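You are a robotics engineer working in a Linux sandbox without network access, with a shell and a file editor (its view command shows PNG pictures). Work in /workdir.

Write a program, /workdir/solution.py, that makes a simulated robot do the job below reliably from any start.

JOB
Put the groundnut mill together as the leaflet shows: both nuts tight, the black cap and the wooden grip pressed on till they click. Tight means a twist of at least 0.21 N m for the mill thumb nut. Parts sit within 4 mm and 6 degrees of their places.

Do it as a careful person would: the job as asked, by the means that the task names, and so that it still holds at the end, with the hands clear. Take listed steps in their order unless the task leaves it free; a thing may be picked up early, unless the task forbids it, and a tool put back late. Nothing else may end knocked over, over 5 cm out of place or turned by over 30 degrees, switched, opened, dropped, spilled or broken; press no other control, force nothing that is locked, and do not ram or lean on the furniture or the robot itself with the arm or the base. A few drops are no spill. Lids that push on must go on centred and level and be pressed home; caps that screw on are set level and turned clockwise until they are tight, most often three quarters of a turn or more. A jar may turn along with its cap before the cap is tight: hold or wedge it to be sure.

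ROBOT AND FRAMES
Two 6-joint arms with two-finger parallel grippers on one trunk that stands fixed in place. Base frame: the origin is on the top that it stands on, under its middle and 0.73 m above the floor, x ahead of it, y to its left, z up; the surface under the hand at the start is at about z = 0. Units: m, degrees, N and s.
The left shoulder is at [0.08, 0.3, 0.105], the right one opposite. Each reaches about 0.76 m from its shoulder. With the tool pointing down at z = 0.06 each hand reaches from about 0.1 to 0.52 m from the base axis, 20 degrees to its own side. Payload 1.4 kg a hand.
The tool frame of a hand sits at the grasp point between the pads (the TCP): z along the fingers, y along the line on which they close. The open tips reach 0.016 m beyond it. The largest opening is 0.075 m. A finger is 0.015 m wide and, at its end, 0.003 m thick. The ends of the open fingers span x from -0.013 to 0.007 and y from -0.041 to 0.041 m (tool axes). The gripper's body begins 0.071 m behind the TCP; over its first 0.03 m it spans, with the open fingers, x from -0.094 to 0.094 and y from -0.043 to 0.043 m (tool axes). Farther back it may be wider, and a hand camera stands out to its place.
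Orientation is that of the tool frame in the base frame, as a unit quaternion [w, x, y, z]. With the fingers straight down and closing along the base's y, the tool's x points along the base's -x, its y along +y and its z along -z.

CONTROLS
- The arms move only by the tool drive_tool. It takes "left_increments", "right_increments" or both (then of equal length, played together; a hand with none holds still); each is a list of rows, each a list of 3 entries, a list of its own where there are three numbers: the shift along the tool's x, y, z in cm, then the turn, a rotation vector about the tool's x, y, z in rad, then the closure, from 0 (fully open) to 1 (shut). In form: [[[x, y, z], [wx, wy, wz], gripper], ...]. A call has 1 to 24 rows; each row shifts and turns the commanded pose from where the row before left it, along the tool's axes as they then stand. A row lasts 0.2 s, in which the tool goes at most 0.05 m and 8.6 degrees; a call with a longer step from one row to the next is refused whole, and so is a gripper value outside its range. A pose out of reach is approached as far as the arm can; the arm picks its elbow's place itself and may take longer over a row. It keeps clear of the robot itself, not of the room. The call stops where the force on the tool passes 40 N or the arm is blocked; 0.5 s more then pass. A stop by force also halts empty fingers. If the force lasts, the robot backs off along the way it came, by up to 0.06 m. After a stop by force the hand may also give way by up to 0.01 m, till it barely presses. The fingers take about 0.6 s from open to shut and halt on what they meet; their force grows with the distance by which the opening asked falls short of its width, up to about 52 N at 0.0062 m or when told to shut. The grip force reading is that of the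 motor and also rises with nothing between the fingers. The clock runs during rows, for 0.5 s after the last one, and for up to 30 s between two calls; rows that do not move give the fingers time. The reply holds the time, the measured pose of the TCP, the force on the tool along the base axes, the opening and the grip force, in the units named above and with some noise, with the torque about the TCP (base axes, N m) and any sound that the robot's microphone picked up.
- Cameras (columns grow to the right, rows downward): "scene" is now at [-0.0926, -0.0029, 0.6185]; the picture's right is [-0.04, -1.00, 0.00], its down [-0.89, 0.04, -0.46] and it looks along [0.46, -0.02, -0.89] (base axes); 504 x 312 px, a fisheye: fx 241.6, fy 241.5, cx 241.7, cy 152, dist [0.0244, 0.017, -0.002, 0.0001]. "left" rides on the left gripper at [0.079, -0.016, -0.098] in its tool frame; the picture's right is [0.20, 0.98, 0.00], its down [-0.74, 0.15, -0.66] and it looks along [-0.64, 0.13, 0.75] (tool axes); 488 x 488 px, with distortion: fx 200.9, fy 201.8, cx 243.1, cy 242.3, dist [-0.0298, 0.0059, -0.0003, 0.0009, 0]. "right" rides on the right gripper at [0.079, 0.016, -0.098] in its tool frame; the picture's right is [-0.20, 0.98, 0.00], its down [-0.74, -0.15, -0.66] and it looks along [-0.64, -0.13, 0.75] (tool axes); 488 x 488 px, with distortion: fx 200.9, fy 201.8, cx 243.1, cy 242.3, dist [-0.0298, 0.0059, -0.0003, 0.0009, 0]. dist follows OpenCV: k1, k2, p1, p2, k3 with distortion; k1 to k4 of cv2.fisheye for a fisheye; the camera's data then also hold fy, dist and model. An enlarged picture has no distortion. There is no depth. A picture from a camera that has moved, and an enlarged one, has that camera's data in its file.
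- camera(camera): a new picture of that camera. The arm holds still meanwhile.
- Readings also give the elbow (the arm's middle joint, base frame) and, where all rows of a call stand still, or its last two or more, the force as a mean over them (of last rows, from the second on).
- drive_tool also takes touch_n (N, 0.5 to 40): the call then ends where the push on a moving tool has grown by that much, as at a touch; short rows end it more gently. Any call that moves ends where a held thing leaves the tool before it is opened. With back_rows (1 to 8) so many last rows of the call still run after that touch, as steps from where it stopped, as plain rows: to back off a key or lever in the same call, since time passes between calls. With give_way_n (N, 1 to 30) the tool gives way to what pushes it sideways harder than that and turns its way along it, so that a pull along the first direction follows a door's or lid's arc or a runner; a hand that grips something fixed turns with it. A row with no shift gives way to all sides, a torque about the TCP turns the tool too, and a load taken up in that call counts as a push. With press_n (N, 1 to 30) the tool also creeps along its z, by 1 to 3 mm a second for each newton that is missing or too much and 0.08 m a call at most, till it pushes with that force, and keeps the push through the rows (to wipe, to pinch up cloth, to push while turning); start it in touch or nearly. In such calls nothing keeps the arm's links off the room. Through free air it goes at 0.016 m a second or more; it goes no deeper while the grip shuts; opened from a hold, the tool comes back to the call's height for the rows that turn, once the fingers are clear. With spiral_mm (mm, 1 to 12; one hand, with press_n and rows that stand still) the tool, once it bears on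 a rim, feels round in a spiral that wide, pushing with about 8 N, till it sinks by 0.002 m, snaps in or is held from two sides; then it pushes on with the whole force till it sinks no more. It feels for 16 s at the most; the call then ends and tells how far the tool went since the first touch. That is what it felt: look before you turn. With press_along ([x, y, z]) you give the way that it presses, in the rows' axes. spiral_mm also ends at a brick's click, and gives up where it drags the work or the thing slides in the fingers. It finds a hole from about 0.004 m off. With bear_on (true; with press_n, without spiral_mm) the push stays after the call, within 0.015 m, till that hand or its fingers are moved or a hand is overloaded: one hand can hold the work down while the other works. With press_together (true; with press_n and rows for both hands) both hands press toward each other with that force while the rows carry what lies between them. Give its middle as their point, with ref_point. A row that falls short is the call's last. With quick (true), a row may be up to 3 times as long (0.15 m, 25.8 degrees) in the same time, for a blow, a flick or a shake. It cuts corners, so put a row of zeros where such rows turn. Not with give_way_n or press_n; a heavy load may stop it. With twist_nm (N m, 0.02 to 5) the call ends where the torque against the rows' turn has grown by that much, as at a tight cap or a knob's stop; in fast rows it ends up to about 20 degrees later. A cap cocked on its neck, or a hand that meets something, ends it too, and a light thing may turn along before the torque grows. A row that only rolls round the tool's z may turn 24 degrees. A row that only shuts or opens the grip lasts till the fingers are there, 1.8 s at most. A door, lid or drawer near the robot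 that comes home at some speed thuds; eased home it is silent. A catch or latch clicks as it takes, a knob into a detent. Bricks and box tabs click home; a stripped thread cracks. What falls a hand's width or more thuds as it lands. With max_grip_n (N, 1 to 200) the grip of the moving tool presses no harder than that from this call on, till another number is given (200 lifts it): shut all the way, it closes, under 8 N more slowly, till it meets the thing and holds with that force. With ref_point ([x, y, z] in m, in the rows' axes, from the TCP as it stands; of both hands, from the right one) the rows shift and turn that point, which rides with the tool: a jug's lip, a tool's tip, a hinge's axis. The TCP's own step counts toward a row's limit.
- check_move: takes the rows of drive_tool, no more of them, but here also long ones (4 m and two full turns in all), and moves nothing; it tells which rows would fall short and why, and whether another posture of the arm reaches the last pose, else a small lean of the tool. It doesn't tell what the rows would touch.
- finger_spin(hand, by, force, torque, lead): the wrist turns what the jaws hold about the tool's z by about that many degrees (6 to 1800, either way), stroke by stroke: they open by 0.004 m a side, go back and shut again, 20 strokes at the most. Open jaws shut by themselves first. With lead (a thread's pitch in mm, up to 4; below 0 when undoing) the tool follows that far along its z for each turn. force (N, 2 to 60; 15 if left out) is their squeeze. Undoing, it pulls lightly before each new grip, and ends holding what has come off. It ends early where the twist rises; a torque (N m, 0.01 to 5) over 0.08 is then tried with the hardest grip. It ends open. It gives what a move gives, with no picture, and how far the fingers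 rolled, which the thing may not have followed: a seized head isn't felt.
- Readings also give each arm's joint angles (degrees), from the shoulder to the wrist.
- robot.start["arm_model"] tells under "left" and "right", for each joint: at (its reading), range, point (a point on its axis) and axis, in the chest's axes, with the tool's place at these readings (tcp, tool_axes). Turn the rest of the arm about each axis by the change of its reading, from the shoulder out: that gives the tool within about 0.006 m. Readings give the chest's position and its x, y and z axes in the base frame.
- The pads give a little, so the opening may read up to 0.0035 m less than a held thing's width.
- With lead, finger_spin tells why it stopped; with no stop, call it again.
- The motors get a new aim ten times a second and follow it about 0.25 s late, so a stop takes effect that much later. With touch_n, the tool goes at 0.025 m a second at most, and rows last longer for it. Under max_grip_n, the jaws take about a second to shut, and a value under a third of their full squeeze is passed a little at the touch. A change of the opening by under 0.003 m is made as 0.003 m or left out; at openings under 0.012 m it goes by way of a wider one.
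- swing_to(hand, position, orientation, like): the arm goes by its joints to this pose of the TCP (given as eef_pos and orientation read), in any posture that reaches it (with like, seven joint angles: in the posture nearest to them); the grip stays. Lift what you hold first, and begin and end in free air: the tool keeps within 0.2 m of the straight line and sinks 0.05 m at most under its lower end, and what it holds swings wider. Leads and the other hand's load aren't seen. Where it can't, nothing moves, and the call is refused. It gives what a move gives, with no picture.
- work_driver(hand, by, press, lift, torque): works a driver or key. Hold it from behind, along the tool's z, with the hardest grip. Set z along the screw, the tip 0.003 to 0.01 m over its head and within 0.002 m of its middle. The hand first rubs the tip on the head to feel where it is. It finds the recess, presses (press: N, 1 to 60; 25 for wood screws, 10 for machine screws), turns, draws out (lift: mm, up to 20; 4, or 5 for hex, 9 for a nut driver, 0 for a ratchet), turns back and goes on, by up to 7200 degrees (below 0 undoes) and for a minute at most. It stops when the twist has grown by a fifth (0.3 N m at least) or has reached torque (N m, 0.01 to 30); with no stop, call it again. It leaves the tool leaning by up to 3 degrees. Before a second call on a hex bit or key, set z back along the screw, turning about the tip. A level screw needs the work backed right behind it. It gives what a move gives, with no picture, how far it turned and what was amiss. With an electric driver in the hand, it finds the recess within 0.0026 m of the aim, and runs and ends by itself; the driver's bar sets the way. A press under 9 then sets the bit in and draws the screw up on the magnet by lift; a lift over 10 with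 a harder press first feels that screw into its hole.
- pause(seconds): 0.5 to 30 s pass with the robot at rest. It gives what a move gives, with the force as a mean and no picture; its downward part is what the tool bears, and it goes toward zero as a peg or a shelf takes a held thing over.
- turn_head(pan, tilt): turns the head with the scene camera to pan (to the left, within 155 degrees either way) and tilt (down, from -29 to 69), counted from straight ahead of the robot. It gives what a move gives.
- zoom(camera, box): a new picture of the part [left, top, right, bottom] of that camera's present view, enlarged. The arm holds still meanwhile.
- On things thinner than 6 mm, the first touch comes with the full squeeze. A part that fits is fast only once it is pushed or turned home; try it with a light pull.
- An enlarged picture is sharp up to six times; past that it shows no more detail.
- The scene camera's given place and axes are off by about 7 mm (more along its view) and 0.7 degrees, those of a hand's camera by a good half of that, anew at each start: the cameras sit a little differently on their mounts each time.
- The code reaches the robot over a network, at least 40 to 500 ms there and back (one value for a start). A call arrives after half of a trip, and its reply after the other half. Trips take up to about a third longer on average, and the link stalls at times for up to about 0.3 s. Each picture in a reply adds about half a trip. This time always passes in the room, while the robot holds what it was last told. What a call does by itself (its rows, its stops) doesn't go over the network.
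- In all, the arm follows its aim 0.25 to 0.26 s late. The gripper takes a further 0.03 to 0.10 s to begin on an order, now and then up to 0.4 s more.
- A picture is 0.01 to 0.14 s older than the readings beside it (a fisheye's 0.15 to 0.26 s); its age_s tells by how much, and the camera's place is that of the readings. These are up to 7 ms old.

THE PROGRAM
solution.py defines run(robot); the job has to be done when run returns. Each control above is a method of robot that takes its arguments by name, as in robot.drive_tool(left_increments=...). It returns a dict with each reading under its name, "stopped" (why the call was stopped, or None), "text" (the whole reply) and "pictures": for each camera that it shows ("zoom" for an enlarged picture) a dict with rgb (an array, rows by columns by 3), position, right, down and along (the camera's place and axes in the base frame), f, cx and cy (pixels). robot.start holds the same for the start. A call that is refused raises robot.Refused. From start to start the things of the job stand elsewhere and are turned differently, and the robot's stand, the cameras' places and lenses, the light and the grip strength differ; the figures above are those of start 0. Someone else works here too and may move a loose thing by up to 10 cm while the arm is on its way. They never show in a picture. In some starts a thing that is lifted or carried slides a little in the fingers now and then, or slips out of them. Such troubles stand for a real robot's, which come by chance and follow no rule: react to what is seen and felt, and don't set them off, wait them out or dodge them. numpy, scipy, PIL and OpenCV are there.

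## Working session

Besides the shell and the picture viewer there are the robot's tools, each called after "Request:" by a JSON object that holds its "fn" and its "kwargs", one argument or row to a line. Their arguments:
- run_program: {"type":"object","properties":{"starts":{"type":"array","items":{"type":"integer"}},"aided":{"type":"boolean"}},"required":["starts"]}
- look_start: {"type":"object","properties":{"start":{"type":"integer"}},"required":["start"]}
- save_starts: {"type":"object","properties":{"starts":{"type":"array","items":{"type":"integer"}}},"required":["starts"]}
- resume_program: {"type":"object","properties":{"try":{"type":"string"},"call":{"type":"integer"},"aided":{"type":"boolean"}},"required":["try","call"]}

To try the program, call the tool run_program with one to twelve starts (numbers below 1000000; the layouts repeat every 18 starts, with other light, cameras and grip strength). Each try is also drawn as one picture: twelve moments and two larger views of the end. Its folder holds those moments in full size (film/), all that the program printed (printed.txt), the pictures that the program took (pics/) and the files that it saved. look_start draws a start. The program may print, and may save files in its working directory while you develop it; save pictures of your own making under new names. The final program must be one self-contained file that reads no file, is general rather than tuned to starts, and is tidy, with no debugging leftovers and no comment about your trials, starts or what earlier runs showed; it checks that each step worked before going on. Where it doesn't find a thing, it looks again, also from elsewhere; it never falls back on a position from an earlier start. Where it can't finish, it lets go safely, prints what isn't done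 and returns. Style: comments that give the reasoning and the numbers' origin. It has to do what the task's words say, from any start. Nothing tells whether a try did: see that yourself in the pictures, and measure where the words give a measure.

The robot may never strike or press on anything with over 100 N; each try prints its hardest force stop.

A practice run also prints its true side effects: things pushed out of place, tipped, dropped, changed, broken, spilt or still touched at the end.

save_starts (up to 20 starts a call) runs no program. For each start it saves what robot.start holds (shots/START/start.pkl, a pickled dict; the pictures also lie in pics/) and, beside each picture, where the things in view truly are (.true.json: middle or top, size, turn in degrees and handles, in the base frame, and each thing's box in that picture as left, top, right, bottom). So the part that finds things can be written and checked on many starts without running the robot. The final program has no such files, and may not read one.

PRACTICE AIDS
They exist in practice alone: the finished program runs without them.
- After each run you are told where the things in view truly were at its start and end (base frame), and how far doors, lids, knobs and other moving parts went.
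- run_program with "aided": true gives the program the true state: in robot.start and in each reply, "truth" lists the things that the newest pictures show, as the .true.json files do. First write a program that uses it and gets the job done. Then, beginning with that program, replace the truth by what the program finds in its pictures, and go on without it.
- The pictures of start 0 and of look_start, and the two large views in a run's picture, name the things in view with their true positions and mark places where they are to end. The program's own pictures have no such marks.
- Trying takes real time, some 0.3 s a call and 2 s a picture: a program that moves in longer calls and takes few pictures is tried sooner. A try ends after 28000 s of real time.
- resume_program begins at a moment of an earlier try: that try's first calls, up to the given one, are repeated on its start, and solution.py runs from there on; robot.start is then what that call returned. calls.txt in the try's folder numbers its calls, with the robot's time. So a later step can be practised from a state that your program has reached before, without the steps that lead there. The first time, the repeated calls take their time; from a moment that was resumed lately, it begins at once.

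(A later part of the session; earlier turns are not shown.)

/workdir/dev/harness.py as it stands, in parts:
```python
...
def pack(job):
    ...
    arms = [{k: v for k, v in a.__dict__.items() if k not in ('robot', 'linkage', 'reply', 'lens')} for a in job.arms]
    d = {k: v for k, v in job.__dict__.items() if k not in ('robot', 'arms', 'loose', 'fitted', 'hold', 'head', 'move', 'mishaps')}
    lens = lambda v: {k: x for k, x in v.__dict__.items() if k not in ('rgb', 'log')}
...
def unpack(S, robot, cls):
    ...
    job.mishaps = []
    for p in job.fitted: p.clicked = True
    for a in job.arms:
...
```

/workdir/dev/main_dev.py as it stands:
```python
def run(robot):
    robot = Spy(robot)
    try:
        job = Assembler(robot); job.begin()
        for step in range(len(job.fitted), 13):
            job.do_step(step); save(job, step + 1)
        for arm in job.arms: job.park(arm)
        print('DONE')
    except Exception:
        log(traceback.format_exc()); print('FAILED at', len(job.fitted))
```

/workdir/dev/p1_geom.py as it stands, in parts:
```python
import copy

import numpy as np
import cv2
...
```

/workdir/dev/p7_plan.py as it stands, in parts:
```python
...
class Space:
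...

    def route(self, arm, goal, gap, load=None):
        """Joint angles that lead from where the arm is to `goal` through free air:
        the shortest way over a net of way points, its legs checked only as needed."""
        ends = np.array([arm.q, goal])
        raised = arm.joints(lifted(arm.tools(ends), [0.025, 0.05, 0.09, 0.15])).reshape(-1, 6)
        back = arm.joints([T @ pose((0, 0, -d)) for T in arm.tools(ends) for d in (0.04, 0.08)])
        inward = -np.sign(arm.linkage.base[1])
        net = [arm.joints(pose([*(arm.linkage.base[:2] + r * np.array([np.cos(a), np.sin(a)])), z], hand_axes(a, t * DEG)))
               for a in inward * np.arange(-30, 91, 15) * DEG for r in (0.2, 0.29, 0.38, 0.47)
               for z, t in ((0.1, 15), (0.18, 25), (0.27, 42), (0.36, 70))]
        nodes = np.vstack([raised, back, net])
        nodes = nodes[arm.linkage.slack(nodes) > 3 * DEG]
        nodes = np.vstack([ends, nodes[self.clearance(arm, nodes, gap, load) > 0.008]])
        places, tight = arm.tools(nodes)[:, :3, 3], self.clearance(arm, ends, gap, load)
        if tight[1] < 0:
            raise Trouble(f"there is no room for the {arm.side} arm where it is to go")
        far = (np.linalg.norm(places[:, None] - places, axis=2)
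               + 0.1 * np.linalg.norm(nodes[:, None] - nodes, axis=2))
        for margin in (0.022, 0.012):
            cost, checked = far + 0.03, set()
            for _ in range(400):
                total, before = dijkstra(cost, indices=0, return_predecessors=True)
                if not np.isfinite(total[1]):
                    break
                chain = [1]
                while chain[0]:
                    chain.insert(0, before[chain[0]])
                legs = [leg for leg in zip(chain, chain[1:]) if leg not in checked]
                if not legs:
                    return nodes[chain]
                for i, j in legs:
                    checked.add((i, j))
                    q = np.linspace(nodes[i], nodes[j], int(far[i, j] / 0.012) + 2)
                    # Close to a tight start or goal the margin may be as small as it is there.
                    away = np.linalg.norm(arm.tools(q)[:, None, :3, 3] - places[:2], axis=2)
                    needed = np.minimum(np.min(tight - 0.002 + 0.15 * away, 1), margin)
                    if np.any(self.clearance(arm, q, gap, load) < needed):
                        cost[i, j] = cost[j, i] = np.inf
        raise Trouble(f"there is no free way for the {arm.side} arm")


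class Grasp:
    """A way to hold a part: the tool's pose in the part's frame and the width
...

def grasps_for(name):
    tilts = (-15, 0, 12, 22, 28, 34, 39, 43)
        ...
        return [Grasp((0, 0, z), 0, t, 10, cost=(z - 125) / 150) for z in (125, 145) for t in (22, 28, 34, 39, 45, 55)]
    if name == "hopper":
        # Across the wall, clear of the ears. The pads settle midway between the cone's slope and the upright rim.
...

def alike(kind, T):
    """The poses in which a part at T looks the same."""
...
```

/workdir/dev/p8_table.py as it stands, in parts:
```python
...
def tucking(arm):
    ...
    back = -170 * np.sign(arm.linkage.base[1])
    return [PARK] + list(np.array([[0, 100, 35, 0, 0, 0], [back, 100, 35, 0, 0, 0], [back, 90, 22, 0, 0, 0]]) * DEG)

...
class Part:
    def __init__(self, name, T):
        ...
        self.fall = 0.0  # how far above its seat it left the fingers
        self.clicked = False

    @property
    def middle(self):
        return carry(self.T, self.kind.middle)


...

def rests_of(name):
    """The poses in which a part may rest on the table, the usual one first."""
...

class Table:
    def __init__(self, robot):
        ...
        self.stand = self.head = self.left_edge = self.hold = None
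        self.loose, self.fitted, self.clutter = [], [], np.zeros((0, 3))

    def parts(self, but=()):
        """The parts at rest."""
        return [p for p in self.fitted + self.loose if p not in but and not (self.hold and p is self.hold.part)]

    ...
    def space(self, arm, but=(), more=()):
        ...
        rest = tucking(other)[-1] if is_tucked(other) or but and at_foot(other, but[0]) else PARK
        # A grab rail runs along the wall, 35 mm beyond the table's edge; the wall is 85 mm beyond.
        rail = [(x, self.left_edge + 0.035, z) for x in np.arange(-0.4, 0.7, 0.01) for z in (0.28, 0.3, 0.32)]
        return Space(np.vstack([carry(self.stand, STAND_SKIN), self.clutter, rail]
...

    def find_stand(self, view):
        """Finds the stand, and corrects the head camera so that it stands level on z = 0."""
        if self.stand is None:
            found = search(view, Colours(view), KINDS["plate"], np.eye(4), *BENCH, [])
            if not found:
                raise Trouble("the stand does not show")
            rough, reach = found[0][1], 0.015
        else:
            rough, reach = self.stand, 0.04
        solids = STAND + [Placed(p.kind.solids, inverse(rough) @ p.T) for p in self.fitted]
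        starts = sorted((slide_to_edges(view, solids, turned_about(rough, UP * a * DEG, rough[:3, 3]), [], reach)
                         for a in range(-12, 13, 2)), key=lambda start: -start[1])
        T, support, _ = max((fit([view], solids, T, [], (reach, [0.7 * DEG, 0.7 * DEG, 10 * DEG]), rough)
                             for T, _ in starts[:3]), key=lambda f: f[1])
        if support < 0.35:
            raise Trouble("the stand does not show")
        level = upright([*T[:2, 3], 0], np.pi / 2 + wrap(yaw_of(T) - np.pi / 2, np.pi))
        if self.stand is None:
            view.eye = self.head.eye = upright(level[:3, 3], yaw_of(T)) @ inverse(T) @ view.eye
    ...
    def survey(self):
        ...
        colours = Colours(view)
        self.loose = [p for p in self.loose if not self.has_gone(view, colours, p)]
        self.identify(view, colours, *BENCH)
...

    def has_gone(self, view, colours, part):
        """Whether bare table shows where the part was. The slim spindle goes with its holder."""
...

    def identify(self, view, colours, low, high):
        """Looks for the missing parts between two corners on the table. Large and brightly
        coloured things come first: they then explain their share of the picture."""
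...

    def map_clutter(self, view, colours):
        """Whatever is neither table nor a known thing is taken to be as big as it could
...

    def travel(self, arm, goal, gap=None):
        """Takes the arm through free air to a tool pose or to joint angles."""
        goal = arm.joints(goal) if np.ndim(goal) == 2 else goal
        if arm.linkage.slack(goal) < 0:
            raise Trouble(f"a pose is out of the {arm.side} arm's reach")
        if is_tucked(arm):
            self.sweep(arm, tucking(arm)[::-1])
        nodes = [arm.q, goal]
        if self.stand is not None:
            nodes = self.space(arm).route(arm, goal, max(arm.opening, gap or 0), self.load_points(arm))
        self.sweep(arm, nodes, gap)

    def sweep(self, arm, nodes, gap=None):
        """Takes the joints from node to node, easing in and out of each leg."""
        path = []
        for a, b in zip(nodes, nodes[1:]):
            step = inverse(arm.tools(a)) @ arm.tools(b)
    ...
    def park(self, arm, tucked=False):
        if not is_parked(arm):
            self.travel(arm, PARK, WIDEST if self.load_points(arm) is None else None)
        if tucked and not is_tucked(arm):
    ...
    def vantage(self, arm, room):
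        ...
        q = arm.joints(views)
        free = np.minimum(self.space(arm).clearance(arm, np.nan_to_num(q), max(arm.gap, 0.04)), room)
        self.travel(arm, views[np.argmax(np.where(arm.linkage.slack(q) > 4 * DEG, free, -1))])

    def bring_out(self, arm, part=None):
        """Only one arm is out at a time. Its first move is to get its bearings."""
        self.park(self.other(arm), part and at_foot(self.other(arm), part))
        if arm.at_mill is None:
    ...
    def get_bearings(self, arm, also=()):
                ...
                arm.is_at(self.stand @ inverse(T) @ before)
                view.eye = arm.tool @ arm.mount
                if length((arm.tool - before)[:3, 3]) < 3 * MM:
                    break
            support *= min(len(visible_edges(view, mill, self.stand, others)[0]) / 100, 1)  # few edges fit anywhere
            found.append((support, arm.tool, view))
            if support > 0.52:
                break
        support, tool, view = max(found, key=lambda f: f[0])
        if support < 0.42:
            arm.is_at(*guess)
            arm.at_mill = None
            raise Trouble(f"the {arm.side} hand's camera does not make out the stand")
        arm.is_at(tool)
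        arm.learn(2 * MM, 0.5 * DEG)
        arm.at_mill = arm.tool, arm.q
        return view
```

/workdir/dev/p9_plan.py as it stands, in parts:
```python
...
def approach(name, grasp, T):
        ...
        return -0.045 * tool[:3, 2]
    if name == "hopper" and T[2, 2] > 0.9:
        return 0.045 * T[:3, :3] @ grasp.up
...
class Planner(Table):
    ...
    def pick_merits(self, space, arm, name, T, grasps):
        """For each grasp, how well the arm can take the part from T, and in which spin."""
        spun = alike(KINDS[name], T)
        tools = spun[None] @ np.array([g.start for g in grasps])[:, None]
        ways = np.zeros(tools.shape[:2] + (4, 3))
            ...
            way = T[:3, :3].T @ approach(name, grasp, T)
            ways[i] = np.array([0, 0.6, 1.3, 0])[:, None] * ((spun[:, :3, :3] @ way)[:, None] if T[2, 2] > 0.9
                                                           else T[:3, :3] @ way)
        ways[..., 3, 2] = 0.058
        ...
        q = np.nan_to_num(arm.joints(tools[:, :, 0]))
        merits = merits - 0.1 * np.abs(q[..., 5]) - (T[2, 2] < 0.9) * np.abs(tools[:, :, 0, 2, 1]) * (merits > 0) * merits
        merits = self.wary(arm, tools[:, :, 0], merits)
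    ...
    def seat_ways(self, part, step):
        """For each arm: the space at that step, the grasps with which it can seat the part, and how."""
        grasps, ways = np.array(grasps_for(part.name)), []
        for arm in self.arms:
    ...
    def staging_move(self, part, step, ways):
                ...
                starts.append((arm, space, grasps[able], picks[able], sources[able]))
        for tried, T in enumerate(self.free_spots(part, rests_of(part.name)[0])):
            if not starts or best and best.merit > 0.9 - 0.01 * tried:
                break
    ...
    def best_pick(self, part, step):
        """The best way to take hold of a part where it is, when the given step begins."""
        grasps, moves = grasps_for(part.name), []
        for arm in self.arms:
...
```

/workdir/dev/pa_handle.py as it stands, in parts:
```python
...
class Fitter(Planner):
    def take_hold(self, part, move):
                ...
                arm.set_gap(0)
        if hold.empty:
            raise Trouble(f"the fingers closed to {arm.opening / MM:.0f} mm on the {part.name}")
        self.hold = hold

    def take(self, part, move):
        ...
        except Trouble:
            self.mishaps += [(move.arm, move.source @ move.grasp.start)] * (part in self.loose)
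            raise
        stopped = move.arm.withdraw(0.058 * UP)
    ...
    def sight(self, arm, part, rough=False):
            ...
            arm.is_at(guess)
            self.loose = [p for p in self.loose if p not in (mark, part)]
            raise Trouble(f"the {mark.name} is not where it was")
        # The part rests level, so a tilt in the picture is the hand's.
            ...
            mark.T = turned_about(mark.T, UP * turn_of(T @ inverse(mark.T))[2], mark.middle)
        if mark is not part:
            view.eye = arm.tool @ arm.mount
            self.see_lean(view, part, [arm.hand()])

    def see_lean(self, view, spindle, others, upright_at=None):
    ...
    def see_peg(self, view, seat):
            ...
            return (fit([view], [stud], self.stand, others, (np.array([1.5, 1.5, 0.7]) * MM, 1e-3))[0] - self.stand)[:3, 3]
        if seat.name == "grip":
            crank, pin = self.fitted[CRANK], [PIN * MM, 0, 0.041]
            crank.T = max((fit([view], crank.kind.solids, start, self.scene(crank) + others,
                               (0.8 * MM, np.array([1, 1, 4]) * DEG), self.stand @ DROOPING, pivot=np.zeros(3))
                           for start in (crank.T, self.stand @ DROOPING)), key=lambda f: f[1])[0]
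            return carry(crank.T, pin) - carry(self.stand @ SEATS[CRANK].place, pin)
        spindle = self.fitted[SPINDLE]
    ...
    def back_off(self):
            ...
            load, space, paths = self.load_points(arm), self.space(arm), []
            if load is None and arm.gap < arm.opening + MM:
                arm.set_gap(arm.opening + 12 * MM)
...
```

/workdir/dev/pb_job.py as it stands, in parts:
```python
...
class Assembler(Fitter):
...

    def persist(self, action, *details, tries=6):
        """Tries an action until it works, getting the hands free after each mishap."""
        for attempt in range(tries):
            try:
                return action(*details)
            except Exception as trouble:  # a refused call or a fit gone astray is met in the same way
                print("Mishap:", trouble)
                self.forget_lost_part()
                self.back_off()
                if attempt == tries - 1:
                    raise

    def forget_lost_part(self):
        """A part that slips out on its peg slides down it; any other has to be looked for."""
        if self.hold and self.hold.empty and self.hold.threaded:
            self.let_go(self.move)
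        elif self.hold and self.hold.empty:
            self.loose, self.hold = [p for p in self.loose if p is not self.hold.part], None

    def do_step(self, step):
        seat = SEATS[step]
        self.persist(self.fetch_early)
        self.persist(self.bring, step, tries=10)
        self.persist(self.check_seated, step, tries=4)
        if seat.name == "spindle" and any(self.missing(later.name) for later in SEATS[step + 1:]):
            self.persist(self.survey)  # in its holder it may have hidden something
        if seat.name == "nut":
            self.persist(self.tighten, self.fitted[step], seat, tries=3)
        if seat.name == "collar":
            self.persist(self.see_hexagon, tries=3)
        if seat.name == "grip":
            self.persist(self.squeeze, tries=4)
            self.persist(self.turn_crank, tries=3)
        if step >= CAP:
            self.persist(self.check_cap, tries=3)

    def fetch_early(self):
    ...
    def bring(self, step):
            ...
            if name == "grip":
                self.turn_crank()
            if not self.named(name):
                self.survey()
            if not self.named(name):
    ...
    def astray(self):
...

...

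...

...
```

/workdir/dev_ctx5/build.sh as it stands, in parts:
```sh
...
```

```bash
cd /workdir/dev; cat > e1.py <<'E'
from ed import *
# ---- route
between('p7_plan.py','    def route(self, arm, goal, gap, load=None):','class Grasp:','''    def route(self, arm, goal, gap, load=None):
        """Joint angles that lead from where the arm is to `goal` through free air, over a
        net of way points. In a tight spot the margin shrinks and the net grows denser."""
        ends = np.array([arm.q, goal])
        if self.clearance(arm, ends[1:], gap, load)[0] < 0:
            raise Trouble(f"there is no room for the {arm.side} arm where it is to go")
        raised = arm.joints(lifted(arm.tools(ends), [0.025, 0.05, 0.09, 0.15])).reshape(-1, 6)
        back = arm.joints([T @ pose((0, 0, -d)) for T in arm.tools(ends) for d in (0.04, 0.08)])
        net = arm.joints(spread_out(arm, (0.2, 0.29, 0.38, 0.47), ((0.1, 15), (0.18, 25), (0.27, 42), (0.36, 70))))
        scatter = np.random.default_rng(0).normal(0, np.array([6, 6, 8, 12, 15, 20]) * DEG, (80, 1, 6))
        for margin, more in ((0.022, 0), (0.012, 0), (0.012, 80), (0.005, 80)):
            nodes = np.vstack([raised, back, net, (ends + scatter[:more]).reshape(-1, 6)])
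            nodes = nodes[arm.linkage.slack(nodes) > 3 * DEG]
            nodes = np.vstack([ends, nodes[self.clearance(arm, nodes, gap, load) > min(margin, 0.008)]])
            chain = self.shortest_way(arm, nodes, gap, load, margin)
            if chain:
                return nodes[chain]
        raise Trouble(f"there is no free way for the {arm.side} arm")

    def shortest_way(self, arm, nodes, gap, load, margin):
        """The nodes that lead from the first to the second, or None. Legs are checked only as needed."""
        places, tight = arm.tools(nodes)[:, :3, 3], self.clearance(arm, nodes[:2], gap, load)
        far = np.linalg.norm(places[:, None] - places, axis=2) + 0.1 * np.linalg.norm(nodes[:, None] - nodes, axis=2)
        cost, checked = far + 0.03, set()
        for _ in range(500):
            total, before = dijkstra(cost, indices=0, return_predecessors=True)
            if not np.isfinite(total[1]):
                break
            chain = [1]
            while chain[0]:
                chain.insert(0, before[chain[0]])
            legs = [leg for leg in zip(chain, chain[1:]) if leg not in checked]
            if not legs:
                return chain
            for i, j in legs:
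                checked.add((i, j))
                q = np.linspace(nodes[i], nodes[j], int(far[i, j] / 0.012) + 2)
                # Close to a tight start or goal the margin may be as small as it is there.
                away = np.linalg.norm(arm.tools(q)[:, None, :3, 3] - places[:2], axis=2)
                needed = np.minimum(np.min(tight - 0.002 + 0.15 * away, 1), margin)
                if np.any(self.clearance(arm, q, gap, load) < needed):
                    cost[i, j] = cost[j, i] = np.inf
        return None


def spread_out(arm, radii, levels, turns=(0,)):
    """Tool poses all over an arm's share of the table. Levels are (height, tilt);
    `turns` head the hand aside from straight out."""
    azimuths = -np.sign(arm.linkage.base[1]) * np.arange(-30, 91, 15) * DEG
    return np.array([pose([*(arm.linkage.base[:2] + r * np.array([np.cos(a), np.sin(a)])), z],
                          hand_axes(a + aside * DEG, tilt * DEG))
                     for a in azimuths for r in radii for z, tilt in levels for aside in turns])


''')
# ---- grasps
between('p7_plan.py','def grasps_for(name):','def alike(','''def grasps_for(part):
    """The ways to hold a part. One that has toppled may also be taken from its side or from below."""
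    name, tilts, steep = part.name, (-15, 0, 12, 22, 28, 34, 39, 43), range(50, 181 if part.toppled else 0, 8)
    if name in ("lower burr", "upper burr"):
        return ([Grasp((0, 0, 9), 0, t, 56).askew(aside=aside) for t in tilts for aside in (0, -5, 5)]
                + [Grasp((0, 0, 8), 0, t, 56, depth=10) for t in steep])
    if name == "bowl":
        return [Grasp((0, 0, 18), 0, t, 37.8, floor=5.3) for t in tilts]
    if name == "spindle":
        return [Grasp((0, 0, z), 0, t, 10, depth=13.5, cost=(z - 125) / 150)
                for z in (125, 145) for t in (22, 28, 34, 39, 45, 55, *steep[1:])]
    if name == "hopper":
        # Across the wall, clear of the ears. The pads settle midway between the cone's slope and the upright rim.
        return [Grasp((48.5 * np.cos(a * DEG), 48.5 * np.sin(a * DEG), 40), a + 90 * s, t, 9, depth=5,
                      slant=17 * s, spare=24)
                for a in range(30, 151, 12) for s in (-1, 1) for t in (*tilts, *steep[:3])]
    if name == "bridge":
        # Across the middle ring the fingers can turn 24 degrees before they meet the bar.
        # Held by its far half, its near end would hide everything from the camera.
        return ([Grasp((-28, 0, 8), 0, t, 13.6, cost=0.15) for t in tilts]
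                + [Grasp((0, 0, 8), h, t, 24, cost=0.01 * (24 - abs(h)))
                   for h in (-24, -16, 16, 24) for t in (*tilts, 48, 54)])
    if name == "crank":
        return [Grasp((x, 0, 7), h, t, 13.6).askew((0, 0, a))
                for x in (30, 55) for h in (0, 180) for t in (*tilts, 48, 54) for a in (0, -14, 14, -28, 28)]
    if name == "grip":  # the less the hand is tilted at the pin, the more of the mill its camera sees
        return [Grasp((0, 0, 20), 0, s * t, 23.6, depth=9, best=58).askew((a, 0, 0))
                for s in (-1, 1) for t in range(50, 131, 8) for a in (0, -20, 20)]
    height, width = {"worm": (22, 24.2), "nut": (13, 29.2), "collar": (19, 22), "cap": (11, 22)}[name]
    return ([Grasp((0, 0, height), 0, t, width) for t in tilts]
            + [Grasp((0, 0, height), 0, t, width, depth=10) for t in steep])


''')
for a in ('np.array(grasps_for(part.name))',): sub('p9_plan.py',a,'np.array(grasps_for(part))',9)
sub('p9_plan.py','grasps_for(part.name), []','grasps_for(part), []')
# ---- table
sub('p8_table.py','[[0, 100, 35, 0, 0, 0], [back, 100, 35, 0, 0, 0], [back, 90, 22, 0, 0, 0]]','[[0, 100, 28, -30, 0, 0], [back, 100, 28, -30, 0, 0], [back, 90, 22, -25, 0, 0]]')
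sub('p8_table.py','''        self.clicked = False

    @property
    def middle(self):
        return carry(self.T, self.kind.middle)
''','''        self.doubted = False  # whether a hand's camera has tried the other ways in which it might lie

    @property
    def middle(self):
        return carry(self.T, self.kind.middle)

    @property
    def toppled(self):
        return abs(self.T[2, 2] - rests_of(self.name)[0][2, 2]) > 0.2

    def is_like(self, other):
        """Whether both are of a kind and lie in the same way on the same spot."""
        return (self.kind is other.kind and length(self.middle - other.middle) < 0.012
                and angle_between(self.T[:3, 2], other.T[:3, 2]) < 20 * DEG)
''')
between('p8_table.py','def rests_of(name):','class Table:','''@functools.cache
def rests_of(name):
    """The poses in which a part may rest on the table, the usual one first. They are tilts,
    and for the hopper, which rolls on its cone until an ear touches, spins too."""
    tilts = {"spindle": (0, 90), "upper burr": (0, 90, 180), "worm": (0, 90), "collar": (0, 90), "cap": (0, 90, 180),
             "nut": (0, 90, 45, 180), "grip": (86.7, 0)}.get(name, (0,))
    turns = [spins(1, tilt * DEG) for tilt in tilts]
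    if name == "hopper":
        turns += [spins(0, 49.2 * DEG) @ spins(2, spin * DEG) for spin in (0, -10, 10, -20, 20, -30, 30)]
    return [pose(-(KINDS[name].skin @ R[2]).min() * UP, R) for R in turns]


''')
sub('p1_geom.py','import copy\n','import copy\nimport functools\n')
sub('p8_table.py','''        self.loose, self.fitted, self.clutter = [], [], np.zeros((0, 3))
''','''        self.loose, self.fitted, self.clutter = [], [], np.zeros((0, 3))
        self.lost = []  # parts as they were thought to be when they turned out not to be there
        self.fixtures = None  # the clutter as it was at first
        self.blind = 0  # how many times running a hand's camera has not made out the stand
''')
sub('p8_table.py','''        # A grab rail runs along the wall, 35 mm beyond the table's edge; the wall is 85 mm beyond.
        rail = [(x, self.left_edge + 0.035, z) for x in np.arange(-0.4, 0.7, 0.01) for z in (0.28, 0.3, 0.32)]''',
'''        # The wall is 85 mm beyond the table's edge. A rail stands out 60 mm from it, 0.3 m up.
        rail = [(x, self.left_edge + 0.018, z) for x in np.arange(-0.4, 0.7, 0.01) for z in (0.28, 0.3, 0.32)]''')
between('p8_table.py','    def find_stand(self, view):','        level = upright(','''    def find_stand(self, view):
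        """Finds the stand, and corrects the head camera so that it stands level on z = 0."""
        if self.stand is None:
            starts = [(T, 0.015) for _, T in search(view, Colours(view), KINDS["plate"], np.eye(4), *BENCH, [])[:3]]
        else:  # where it was, and else as far round about as someone may have moved it
            starts = [(shifted(self.stand, by), 0.04) for by in sorted(grid([-0.07] * 2, [0.07] * 2, 0.07), key=length)]
        solids = STAND + [Placed(p.kind.solids, inverse(self.stand) @ p.T) for p in self.fitted]
        fits = [(None, 0.0)]
        for rough, reach in starts:
            slid = sorted((slide_to_edges(view, solids, turned_about(rough, UP * a * DEG, rough[:3, 3]), [], reach)
                           for a in range(-12, 13, 2)), key=lambda start: -start[1])
            fits += [fit([view], solids, T, [], (reach, [0.7 * DEG, 0.7 * DEG, 10 * DEG]), rough)[:2] for T, _ in slid[:3]]
            T, support = max(fits, key=lambda f: f[1])
            if support > 0.42:
                break
        if len(fits) == 1 or support < 0.35:
            raise Trouble("the stand does not show")
''')
between('p8_table.py','        self.loose = [p for p in self.loose if not self.has_gone','    def has_gone','''        self.forget(*[p for p in self.parts(self.fitted) if self.has_gone(view, colours, p)])
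        self.identify(view, colours, *BENCH)
        self.map_clutter(view, colours)
        if self.fixtures is None:
            self.fixtures = cKDTree(self.clutter)

    def forget(self, *parts):
        self.loose, self.lost = [p for p in self.loose if p not in parts], self.lost + list(parts)

''')
between('p8_table.py','    def identify(self, view, colours, low, high):','    def map_clutter','''    def identify(self, view, colours, low, high, hidden=()):
        """Looks for the missing parts between two corners on the table. Large and brightly
        coloured things come first: they then explain their share of the picture."""
        for name in ("holder", "bowl", "hopper", "crank", "bridge", "nut", "grip", "upper burr",
                     "lower burr", "collar", "worm", "cap", "spindle"):
            count, found = self.missing(name), []
            # Nothing lies toppled before the work begins. The standing spindle goes with its holder.
            for rest in rests_of(name)[name == "spindle":1 if self.fixtures is None else None] * (count > 0):
                found += [(score, Part(name, T)) for score, T in
                          search(view, colours, KINDS[name], rest, low, high, self.scene() + list(hidden), count)]
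            if name == "spindle":
                found += [(1.2, Part(name, shifted(holder.T, 6 * MM * UP))) for holder in self.named("holder")]
            for score, part in sorted(((score - self.doubt(part), part) for score, part in found), key=lambda f: -f[0]):
                if score > 0.9 and self.missing(name) > 0 and all(length(p.middle - part.middle) > 0.015 for p in self.loose):
                    self.loose.append(part)

    def doubt(self, part):
        """What speaks against a find: that it was looked for there in vain, or that it
        is toppled, above all where something else has stood from the first."""
        doubt = 0.25 * sum(part.is_like(other) for other in self.lost)
        if part.toppled:
            doubt += 0.1 if self.fixtures.query(part.middle)[0] > 0.008 else 0.6
        return doubt

''')
between('p8_table.py','    def travel(self, arm, goal, gap=None):','    def sweep(','''    def travel(self, arm, goal, gap=None):
        """Takes the arm through free air to a tool pose or to joint angles. Empty
        fingers get the given `gap`: if it is narrower before, and else afterwards."""
        goal = arm.joints(goal) if np.ndim(goal) == 2 else goal
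        if arm.linkage.slack(goal) < 0:
            raise Trouble(f"a pose is out of the {arm.side} arm's reach")
        if is_tucked(arm):
            self.sweep(arm, tucking(arm)[::-1])
        load, nodes = self.load_points(arm), [arm.q, goal]
        gap = arm.gap if gap is None or load is not None else gap
        if self.stand is not None:
            nodes = self.space(arm).route(arm, goal, min(arm.opening, gap or WIDEST), load)
        self.sweep(arm, nodes, min(gap, arm.gap))
        arm.set_gap(gap)

''')
sub('p8_table.py','self.travel(arm, PARK, WIDEST if self.load_points(arm) is None else None)','self.travel(arm, PARK)')
sub('p8_table.py','''        free = np.minimum(self.space(arm).clearance(arm, np.nan_to_num(q), max(arm.gap, 0.04)), room)
        self.travel(arm, views[np.argmax(np.where(arm.linkage.slack(q) > 4 * DEG, free, -1))])
''','''        gap = max(arm.gap, 0.04)  # it looks between the fingers, too
        free = np.minimum(self.space(arm).clearance(arm, np.nan_to_num(q), gap, self.load_points(arm)), room)
        self.travel(arm, views[np.argmax(np.where(arm.linkage.slack(q) > 4 * DEG, free, -1))], gap)
''')
sub('p8_table.py','''        self.park(self.other(arm), part and''','''        if self.blind > 1:  # the stand may have been moved
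            self.survey()
        self.park(self.other(arm), part and''')
sub('p8_table.py','''        if support < 0.42:
            arm.is_at(*guess)
''','''        self.blind = self.blind + 1 if support < 0.42 else 0
        if self.blind:
            arm.is_at(*guess)
''')
open('p8_table.py','a').write('''
    def look_around(self, name):
        """Searches for a part with the hands' cameras: first where the head cannot see,
        and near where it was last. Each look takes in a patch beyond the fingertips."""
        spots = grid(BENCH[0], (BENCH[1][0], self.left_edge), 0.025) + 0.01 * UP
        spots = spots[cKDTree(carry(self.stand, STAND_SKIN)).query(spots)[0] > 0.012]

        def in_sight(eye, points):
            return first_hit(self.scene(), eye, unit(points - eye)) > np.linalg.norm(points - eye, axis=1)
        last = [p.middle for p in self.lost if p.name == name][-1:] or [self.stand[:3, 3]]
        odds = np.exp(-np.linalg.norm((spots - last[0])[:, :2], axis=1) / 0.12)
        odds[in_sight(self.head.eye[:3, 3], spots)] *= 0.2
        looks = []
        for arm in self.arms:
            tools = spread_out(arm, (0.17, 0.24, 0.31, 0.38, 0.45), ((0.08, 0), (0.13, 5), (0.19, 15)), (-50, 0, 50))
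            tools = tools[arm.linkage.slack(arm.joints(tools)) > 5 * DEG]
            for tool in tools[self.space(arm).clearance(arm, arm.joints(tools), WIDEST) > 0.02]:
                eye = carry(tool, arm.mount[:3, 3])
                seen = np.flatnonzero((unit(spots - eye) @ tool[:3, :3] @ unit([-0.6, 0, 0.8]) > np.cos(24 * DEG))
                                      & (np.linalg.norm(spots - eye, axis=1) < 0.42))
                looks.append((arm, tool, seen[in_sight(eye, spots[seen])]))
        for _ in range(6):
            arm, tool, seen = max(looks, key=lambda look: (odds * 0.1 ** self.looked(name, spots))[look[2]].sum())
            self.searched += [(name, spots[seen])]
            self.bring_out(arm)
            self.travel(arm, tool, WIDEST)
            view = arm.look(around(spots[seen], 0.02))
            self.identify(view, Colours(view), spots[seen].min(0) - 0.02, spots[seen].max(0) + 0.02, [arm.hand()])
            if self.named(name):
                return
        raise Trouble(f"the {name} does not show")
''')
sub('p8_table.py','''        for _ in range(6):
            arm, tool, seen = max(looks, key=lambda look: (odds * 0.1 ** self.looked(name, spots))[look[2]].sum())
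            self.searched += [(name, spots[seen])]
''','''        for _ in range(12):
            arm, tool, seen = max(looks, key=lambda look: odds[look[2]].sum())
            odds[seen] *= 0.15
''')
between('p5_find.py','def search(','    """Looks for','def search(view, colours, kind, rest, low, high, known, count=1):\n')
sub('p5_find.py','''    if yaws is None:
        period = kind.period if rest[2, 2] ** 2 > 0.9 else 2 * np.pi
        yaws = np.arange(0, period + 1e-6, min(7 * MM / kind.size, 15 * DEG))
''','''    period = kind.period if rest[2, 2] ** 2 > 0.9 else 2 * np.pi
    yaws = np.arange(0, period + 1e-6, min(7 * MM / kind.size, 15 * DEG))
''')
# ---- planning
sub('p9_plan.py','''    if name == "hopper" and T[2, 2] > 0.9:''','''    if name == "hopper":''')
sub('p9_plan.py','''            ways[i] = np.array([0, 0.6, 1.3, 0])[:, None] * ((spun[:, :3, :3] @ way)[:, None] if T[2, 2] > 0.9
                                                           else T[:3, :3] @ way)''','''            ways[i] = np.array([0, 0.6, 1.3, 0])[:, None] * (T[:3, :3] @ way if lying else (spun[:, :3, :3] @ way)[:, None])''')
sub('p9_plan.py','''        spun = alike(KINDS[name], T)
''','''        spun, lying = alike(KINDS[name], T), T[2, 2] < 0.9 and name != "hopper"
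''')
sub('p9_plan.py','(T[2, 2] < 0.9) * np.abs','lying * np.abs')
sub('p9_plan.py','''        for tried, T in enumerate(self.free_spots(part, rests_of(part.name)[0])):
''','''        # A toppled part may have to be turned on its side first, or round on it.
        rests = rests_of(part.name)[part.name == "spindle":1 + part.toppled]
        for tried, T in enumerate(T for rest in rests for T in self.free_spots(part, rest)):
''')
# ---- handling
sub('pa_handle.py','''        if hold.empty:
            raise Trouble(f"the fingers closed to''','''        if hold.empty:
            self.forget(part)
            raise Trouble(f"the fingers closed to''')
sub('pa_handle.py','''            self.loose = [p for p in self.loose if p not in (mark, part)]
''','''            self.forget(*{mark, part})
''')
sub('pa_handle.py','''        if mark is not part:
            view.eye = arm.tool @ arm.mount
            self.see_lean(view, part, [arm.hand()])
''','''        view.eye = arm.tool @ arm.mount
        if mark is not part:
            self.see_lean(view, part, [arm.hand()])
        elif part in self.loose and not part.doubted and (support < 0.6 or any(p.kind is kind for p in self.lost)):
            self.reconsider(view, part, self.scene(part) + [arm.hand()], support)

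    def reconsider(self, view, part, others, support):
        """Tries the other ways in which a part might lie; from afar its ends look much alike."""
        kind, colours, part.doubted = part.kind, Colours(view), True
        starts = [T for rest in rests_of(part.name)[part.name == "spindle":]
                  for _, T in search(view, colours, kind, rest, part.middle - 0.015, part.middle + 0.015, others)[:1]]
        starts.append(turned_about(part.T, np.pi * UP, part.middle))
        T, better = max((locate(view, kind.solids, T, others, (3 * MM, np.array([0.5, 0.5, 5]) * DEG), 6 * MM)
                         for T in starts), key=lambda f: f[1])
        turned = min(length(turn_of(alias @ inverse(part.T))) for alias in alike(kind, T))
        if better > max(support + 0.08, 0.5) and turned > 8 * DEG:
            part.T = T
            raise Trouble(f"the {part.name} lies otherwise than it seemed")
''')
sub('pa_handle.py','if load is None and arm.gap < arm.opening + MM:','if load is None and arm.gap == 0:')
sub('pa_handle.py','''            self.mishaps += [(move.arm, move.source @ move.grasp.start)] * (part in self.loose)
''','''            self.mishaps.append((move.arm, move.source @ move.grasp.start))
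''')
# ---- job
sub('pb_job.py','''            self.loose, self.hold = [p for p in self.loose if p is not self.hold.part], None
''','''            self.hold.part.T = self.hold.pose
            self.forget(self.hold.part)
            self.hold = None
''')
sub('pb_job.py','''        if seat.name == "grip":
            self.persist(self.squeeze, tries=4)
            self.persist(self.turn_crank, tries=3)
        if step >= CAP:
            self.persist(self.check_cap, tries=3)
''','''        if step >= CAP:
            self.persist(self.secure, step, tries=5)
''')
sub('pb_job.py','''                self.turn_crank()
            if not self.named(name):
                self.survey()
            if not self.named(name):
                raise Trouble(f"the {name} does not show")
''','''                self.turn_crank(4 * DEG)
            if not self.named(name):
                self.survey()
            if not self.named(name):
                self.look_around(name)
''')
between('pb_job.py','        """How far the crank is turned from its place."""','    def see_handle','''        """How far the crank is turned from its place. Where its pin is tells that best."""
        pin = carry(inverse(self.stand) @ self.fitted[CRANK].T, [PIN * MM, 0, 0.035])
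        return np.arctan2(-pin[1], -pin[0])

''')
sub('pb_job.py','''        # It trails the fingers by its play of 2 mm, so they go that much farther.
        yaws = yaw_of(crank.T) - np.linspace(0, self.astray + np.sign(self.astray) * 2 / PIN,''','''        # It trails the fingers by its play, so they go that much farther.
        yaws = yaw_of(crank.T) - np.linspace(0, self.astray + np.sign(self.astray) * 1.2 / PIN,''')
between('pb_job.py','    def turn_crank(self):','    def best_clamp','''    def turn_crank(self, within):
        """Turns the crank to its place. Its pin, or the grip's bulge, rides loosely between
        the fingers: squeezed, it would make the crank a lever that prises off the cap."""
        height, width = (57, 28.4) if self.fitted[GRIP:] else (32, 8)
        for stroke in range(6):
            arm = self.arm_out()
            self.vantage(arm, 0.02)
            self.see_handle(arm)
            if abs(self.astray) < within:
                return
            arm, tools = self.best_fork(height, width)
            self.bring_out(arm)
            self.travel(arm, shifted(tools[0], 0.035 * UP), (width + 22) * MM)
            for above in (0.018, 0.0):
                self.get_bearings(arm)
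                arm.settle(shifted(tools[0], above * UP))
            self.get_bearings(arm)
            arm.settle(tools[0])
            arm.through(tools[1:], gap=(width + 2.5) * MM, touch_n=20)
            hub = self.fitted[CRANK].T[:3, 3]
            turned = swing(*((T[:3, 3] - hub) * [1, 1, 0] for T in (tools[0], arm.tool)))
            for part in [self.fitted[CRANK]] + self.fitted[GRIP:]:
                part.T = turned_about(part.T, turned, hub)
            for _ in range(4):  # the last of the way it goes by eye
                arm_of_crank = self.see_handle(arm)[:3, 0] * PIN * MM
                if not 0.35 * within < abs(self.astray) < 8 * DEG:
                    break
                arm.nudge((0, 0, 0), self.astray * np.cross(arm_of_crank, UP), 2)
            arm.set_gap((width + 22) * MM)
            arm.withdraw(0.035 * UP)
        raise Trouble("the crank does not stay in its place")

    # ---- the cap and the grip

    @property
    def clicks(self):
        """How many of the two push fits are home: each snaps as it goes on and pops if it comes off."""
        return self.sounds.count("snap") - self.sounds.count("pop")

    def secure(self, step):
        """Sees to it that the cap has clicked, and in the last step that the grip has too."""
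        if step == GRIP and self.clicks < 2:
            self.squeeze()
        if self.clicks < 1 + (step == GRIP) and (step == CAP or "pop" in self.sounds):
            self.reseat(CAP)
        if step == GRIP and self.clicks >= 2:
            self.turn_crank(2 * DEG)  # 3 mm at the grip
        if self.clicks < 1 + (step == GRIP):
            raise Trouble(f"the {SEATS[step].name} does not click")

    def press(self):
        """Presses the held cap down until it snaps home, and takes the force off again.
        The arm stops itself at 40 N; a steeper rise carries it a little past that."""
        arm, point, relaxed, before = self.hold.arm, self.hold.point(), self.hold.arm.aim, self.clicks
        for pace in (1, 2, 3):
            for _ in range(15 // pace):
                if arm.nudge(point, -2 * MM * pace * UP, 2, force=3.5 * pace) or self.clicks > before:
                    break
            arm.send(np.linspace(arm.aim, relaxed, 5))
            if self.clicks > before:
                return
            self.observe()

''')
sub('pb_job.py','''        self.turn_crank()
        arm, clamp = self.best_clamp()''','''        self.turn_crank(10 * DEG)
        arm, clamp = self.best_clamp()''')
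sub('pb_job.py','''        if "snap" not in self.sounds[heard:]:
            raise Trouble("the grip does not click")
''','')
E
python e1.py && sed -i 's/^    for p in job.fitted: p.clicked = True$/    for k, v in dict(lost=[], blind=0, fixtures=cKDTree(job.clutter)).items(): job.__dict__.setdefault(k, v)\n    job.sounds += ["snap"] * (len(job.fitted) > CAP)/' harness.py && sed -i "s/'hold', 'head', 'move', 'mishaps')/'hold', 'head', 'move', 'mishaps', 'lost')/" harness.py && ./build.sh && tail -20 pb_job.py
```

```text
        for attempt in range(12):
            miss, forward = carry(self.see_handle(arm) @ clamp, tips) - carry(arm.tool, tips), arm.tool[:3, 2]
            ahead = miss @ forward
            if length(miss) < 2.5 * MM:
                break
            # With under 2 mm to spare above and below, the jaws go on only while they are at the right height.
            going = min(ahead, 10 * MM) if abs(miss @ arm.tool[:3, 1]) < 1.2 * MM or ahead < 12 * MM else 0
            arm.nudge(tips, miss + (going - ahead) * forward, 2)
        else:
            raise Trouble("the jaws do not get round the crank and its grip")
        heard = len(self.sounds)
        for attempt in range(3):
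            if "snap" not in self.sounds[heard:]:
                arm.set_gap(WIDEST)
                arm.set_gap(0)
        # While it is held, the crank is set straight along the bridge.
        end = [PIN * MM, 0, 0]
        arm.nudge(tips, (carry(self.stand @ DROOPING, end) - carry(self.see_handle(arm), end)) * [1, 1, 0], 2)
        arm.set_gap(WIDEST)
        arm.nudge(tips, -0.045 * arm.tool[:3, 2], 6)
```

```bash
cd /workdir/dev; cat > e2.py <<'E'
from ed import *
sub('p8_table.py','''        if self.blind > 1:  # the stand may have been moved
            self.survey()
''','')
sub('p8_table.py','''            if name == "spindle":
                found += [(1.2, Part(name, shifted(holder.T, 6 * MM * UP))) for holder in self.named("holder")]
''','''            for holder in self.named("holder") * (name == "spindle" and count > 0):
                part = Part(name, shifted(holder.T, 6 * MM * UP))
                support = fit([view], part.kind.solids, part.T, self.scene() + list(hidden), (2 * MM, 1 * DEG))[1]
                found.append((1.2 if self.fixtures is None else 0.6 + 1.5 * support, part))
''')
sub('p8_table.py','''            tools = tools[arm.linkage.slack(arm.joints(tools)) > 5 * DEG]
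''','''            # Each search draws other places to look from.
            tools = tools[(arm.linkage.slack(arm.joints(tools)) > 5 * DEG) & (np.random.random(len(tools)) < 0.6)]
''')
between('pb_job.py','    def persist(self','    def do_step','''    def persist(self, action, *details, tries=6):
        """Tries an action until it works."""
        for attempt in range(tries):
            try:
                if attempt:
                    self.recover()
                return action(*details)
            except Exception as trouble:  # a refused call or a fit gone astray is met in the same way
                print("Mishap:", trouble)
                if attempt == tries - 1:
                    raise

    def recover(self):
        """Gets the hands free after a mishap. A part that has slipped out
        on its peg has slid down it; any other will have to be looked for."""
        if self.hold and self.hold.empty and self.hold.threaded:
            self.let_go(self.move)
        elif self.hold and self.hold.empty:
            self.hold.part.T = self.hold.pose
            self.forget(self.hold.part)
            self.hold = None
        self.back_off()
        if self.blind > 1:  # the stand may have been moved
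            self.blind = 0
            self.survey()

    def withdraw(self):
        """Leaves the hands empty and clear of the mill."""
        self.recover()
        if self.hold:
            self.set_aside(self.move.source)
        for arm in self.arms:
            self.park(arm)

''')
open('pz_run.py','w').write('''

def run(robot):
    job, done = Assembler(robot), 0
    try:
        job.persist(job.begin, tries=3)
        for step in range(len(SEATS)):
            job.do_step(step)
            done += 1
    except Exception as trouble:
        print(f"Giving up: {trouble}. Not done:", ", ".join(seat.name for seat in SEATS[done:]))
    else:
        print("The mill is together.")
    try:
        job.persist(job.withdraw, tries=3)
    except Exception:
        print("The hands could not be taken clear.")
        if job.hold:
            job.hold.arm.set_gap(job.hold.grasp.gap)
''')
E
python e2.py
cat > main_drop.py <<'E'
def topple(job, part, angle):
    best = None
    for arm in job.arms:
        grasps = grasps_for(part); space = job.space(arm, [part])
        picks, sources = job.pick_merits(space, arm, part.name, part.T, grasps)
        i = best_pair(picks, picks, grasps)[0]
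        if best is None or picks[i] > best.merit: best = Move(picks[i], arm, grasps[i], sources[i], sources[i])
    job.move = best; job.take(part, best); arm, hold = best.arm, job.hold
    rng = np.random.default_rng(Count.n); space = job.space(arm)
    for T in job.free_spots(part, np.eye(4))[::3]:
        for k in range(12):
            a = rng.uniform(0, 6.3)
            P = upright(T[:3, 3], rng.uniform(0, 6.3)); P = turned_about(P, angle * DEG * np.array([np.cos(a), np.sin(a), 0]), carry(P, part.kind.middle))
            P = shifted(P, (0.05 - carry(P, part.kind.skin)[:, 2].min()) * UP)
            if space.merit(arm, hold.tool_for(P)[None], WIDEST)[0] > 0.3:
                job.travel(arm, hold.tool_for(P)); arm.set_gap(WIDEST); job.recover(); return
    raise Trouble('no place to topple')
def erect(job, name):
    step = [s.name for s in SEATS].index(name)
    for _ in range(4):
        if job.hold: job.resume_move()
        if job.missing(name): job.survey()
        if job.missing(name): job.look_around(name)
        bad = [p for p in job.named(name) if p.toppled]
        log('STATE', name, [(np.round(p.middle * 1000), round(np.arccos(p.T[2, 2]) / DEG)) for p in job.named(name)], 'TRUE', true(name))
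        if not bad: return
        part = bad[0]; t = time.time(); ways = job.seat_ways(part, step); d = job.direct_move(part, part.T, step, ways)
        m = job.staging_move(part, step, ways)
        log('PLAN', name, 'direct', d and d.merit, 'staging', m and (m.merit, np.arccos(m.target[2, 2]) / DEG), 't %.0f' % (time.time() - t))
        if m is None: return
        job.move, job.failures = m, 0; job.take(part, m); job.resume_move()
        job.forget(part); job.lost.pop()
def run(robot):
    robot = Spy(robot)
    job = Assembler(robot); job.begin(); job.do_step(0)
    for name in ('spindle', 'hopper', 'cap', 'nut', 'collar', 'worm', 'upper burr'):
        try:
            job.persist(lambda: job.named(name) or job.survey()); job.persist(lambda: topple(job, job.named(name)[0] if job.named(name) or job.survey() or 1 else 0, 20 if name == 'spindle' else 60), tries=2)
            if name == 'spindle': job.do_step(1)
            else: job.persist(erect, job, name, tries=4)
        except Exception:
            log(traceback.format_exc()); print('FAILED', name)
            try: job.withdraw()
            except Exception: job.hold = None
    job.withdraw()
E
./build.sh main_drop.py; cat > t63.py <<'E'
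exec(open('/workdir/dev/off.py').read())
import glob
for name in ('spindle','hopper','cap','nut','grip','upper burr'): _print(name,[np.round(r[2,3]*1000,1) for r in rests_of(name)])
class Fake: start=None
for n in (2,3,4,8,10,14,15,16):
    d=f'/workdir/runs/036_start{n}'
    J=resume(Fake,d+'/state_1.pkl',Assembler); out=[]
    h=J.named('holder')[0]
    for f in sorted(glob.glob(d+'/head*.pkl')):
        H=pickle.load(open(f,'rb'))
        if H['rgb'].shape[1]<800: continue
        v=View(dict(rgb=H['rgb'],f=H['focal'][0],cx=H['centre'][0],cy=H['centre'][1],right=[1,0,0],down=[0,1,0],along=[0,0,1],position=[0,0,0]),J.head.eye)
        out.append('%s %.2f'%(f[-8:-4],fit([v],KINDS['spindle'].solids,shifted(h.T,6*MM*UP),[(HOLDER,h.T)],(2*MM,1*DEG))[1]))
    _print(n,out)
E
python t63.py
```

```text
spindle [np.float64(-0.0), np.float64(5.0)]
hopper [np.float64(-0.0), np.float64(17.8), np.float64(17.8), np.float64(17.8), np.float64(17.8), np.float64(17.8), np.float64(18.6), np.float64(18.5)]
cap [np.float64(-0.0), np.float64(11.0), np.float64(20.0)]
nut [np.float64(-0.0), np.float64(14.7), np.float64(6.2), np.float64(19.0)]
grip [np.float64(11.8), np.float64(-0.0)]
upper burr [np.float64(-0.0), np.float64(27.9), np.float64(21.0)]
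2 ['0014 0.61']
3 ['0014 0.53', '0504 0.14']
4 ['0014 0.63', '0184 0.04', '0228 0.03', '0249 0.04', '0255 0.03', '0261 0.03', '0267 0.04', '0273 0.04', '0279 0.04', '0285 0.04', '0291 0.04']
8 ['0014 0.49']
10 ['0014 0.31', '0197 0.01', '0262 0.01', '1049 0.01', '1066 0.01']
14 ['0014 0.30', '0148 0.14', '0339 0.12', '0934 0.12']
15 ['0014 0.66']
16 ['0014 0.62', '0151 0.15']
```

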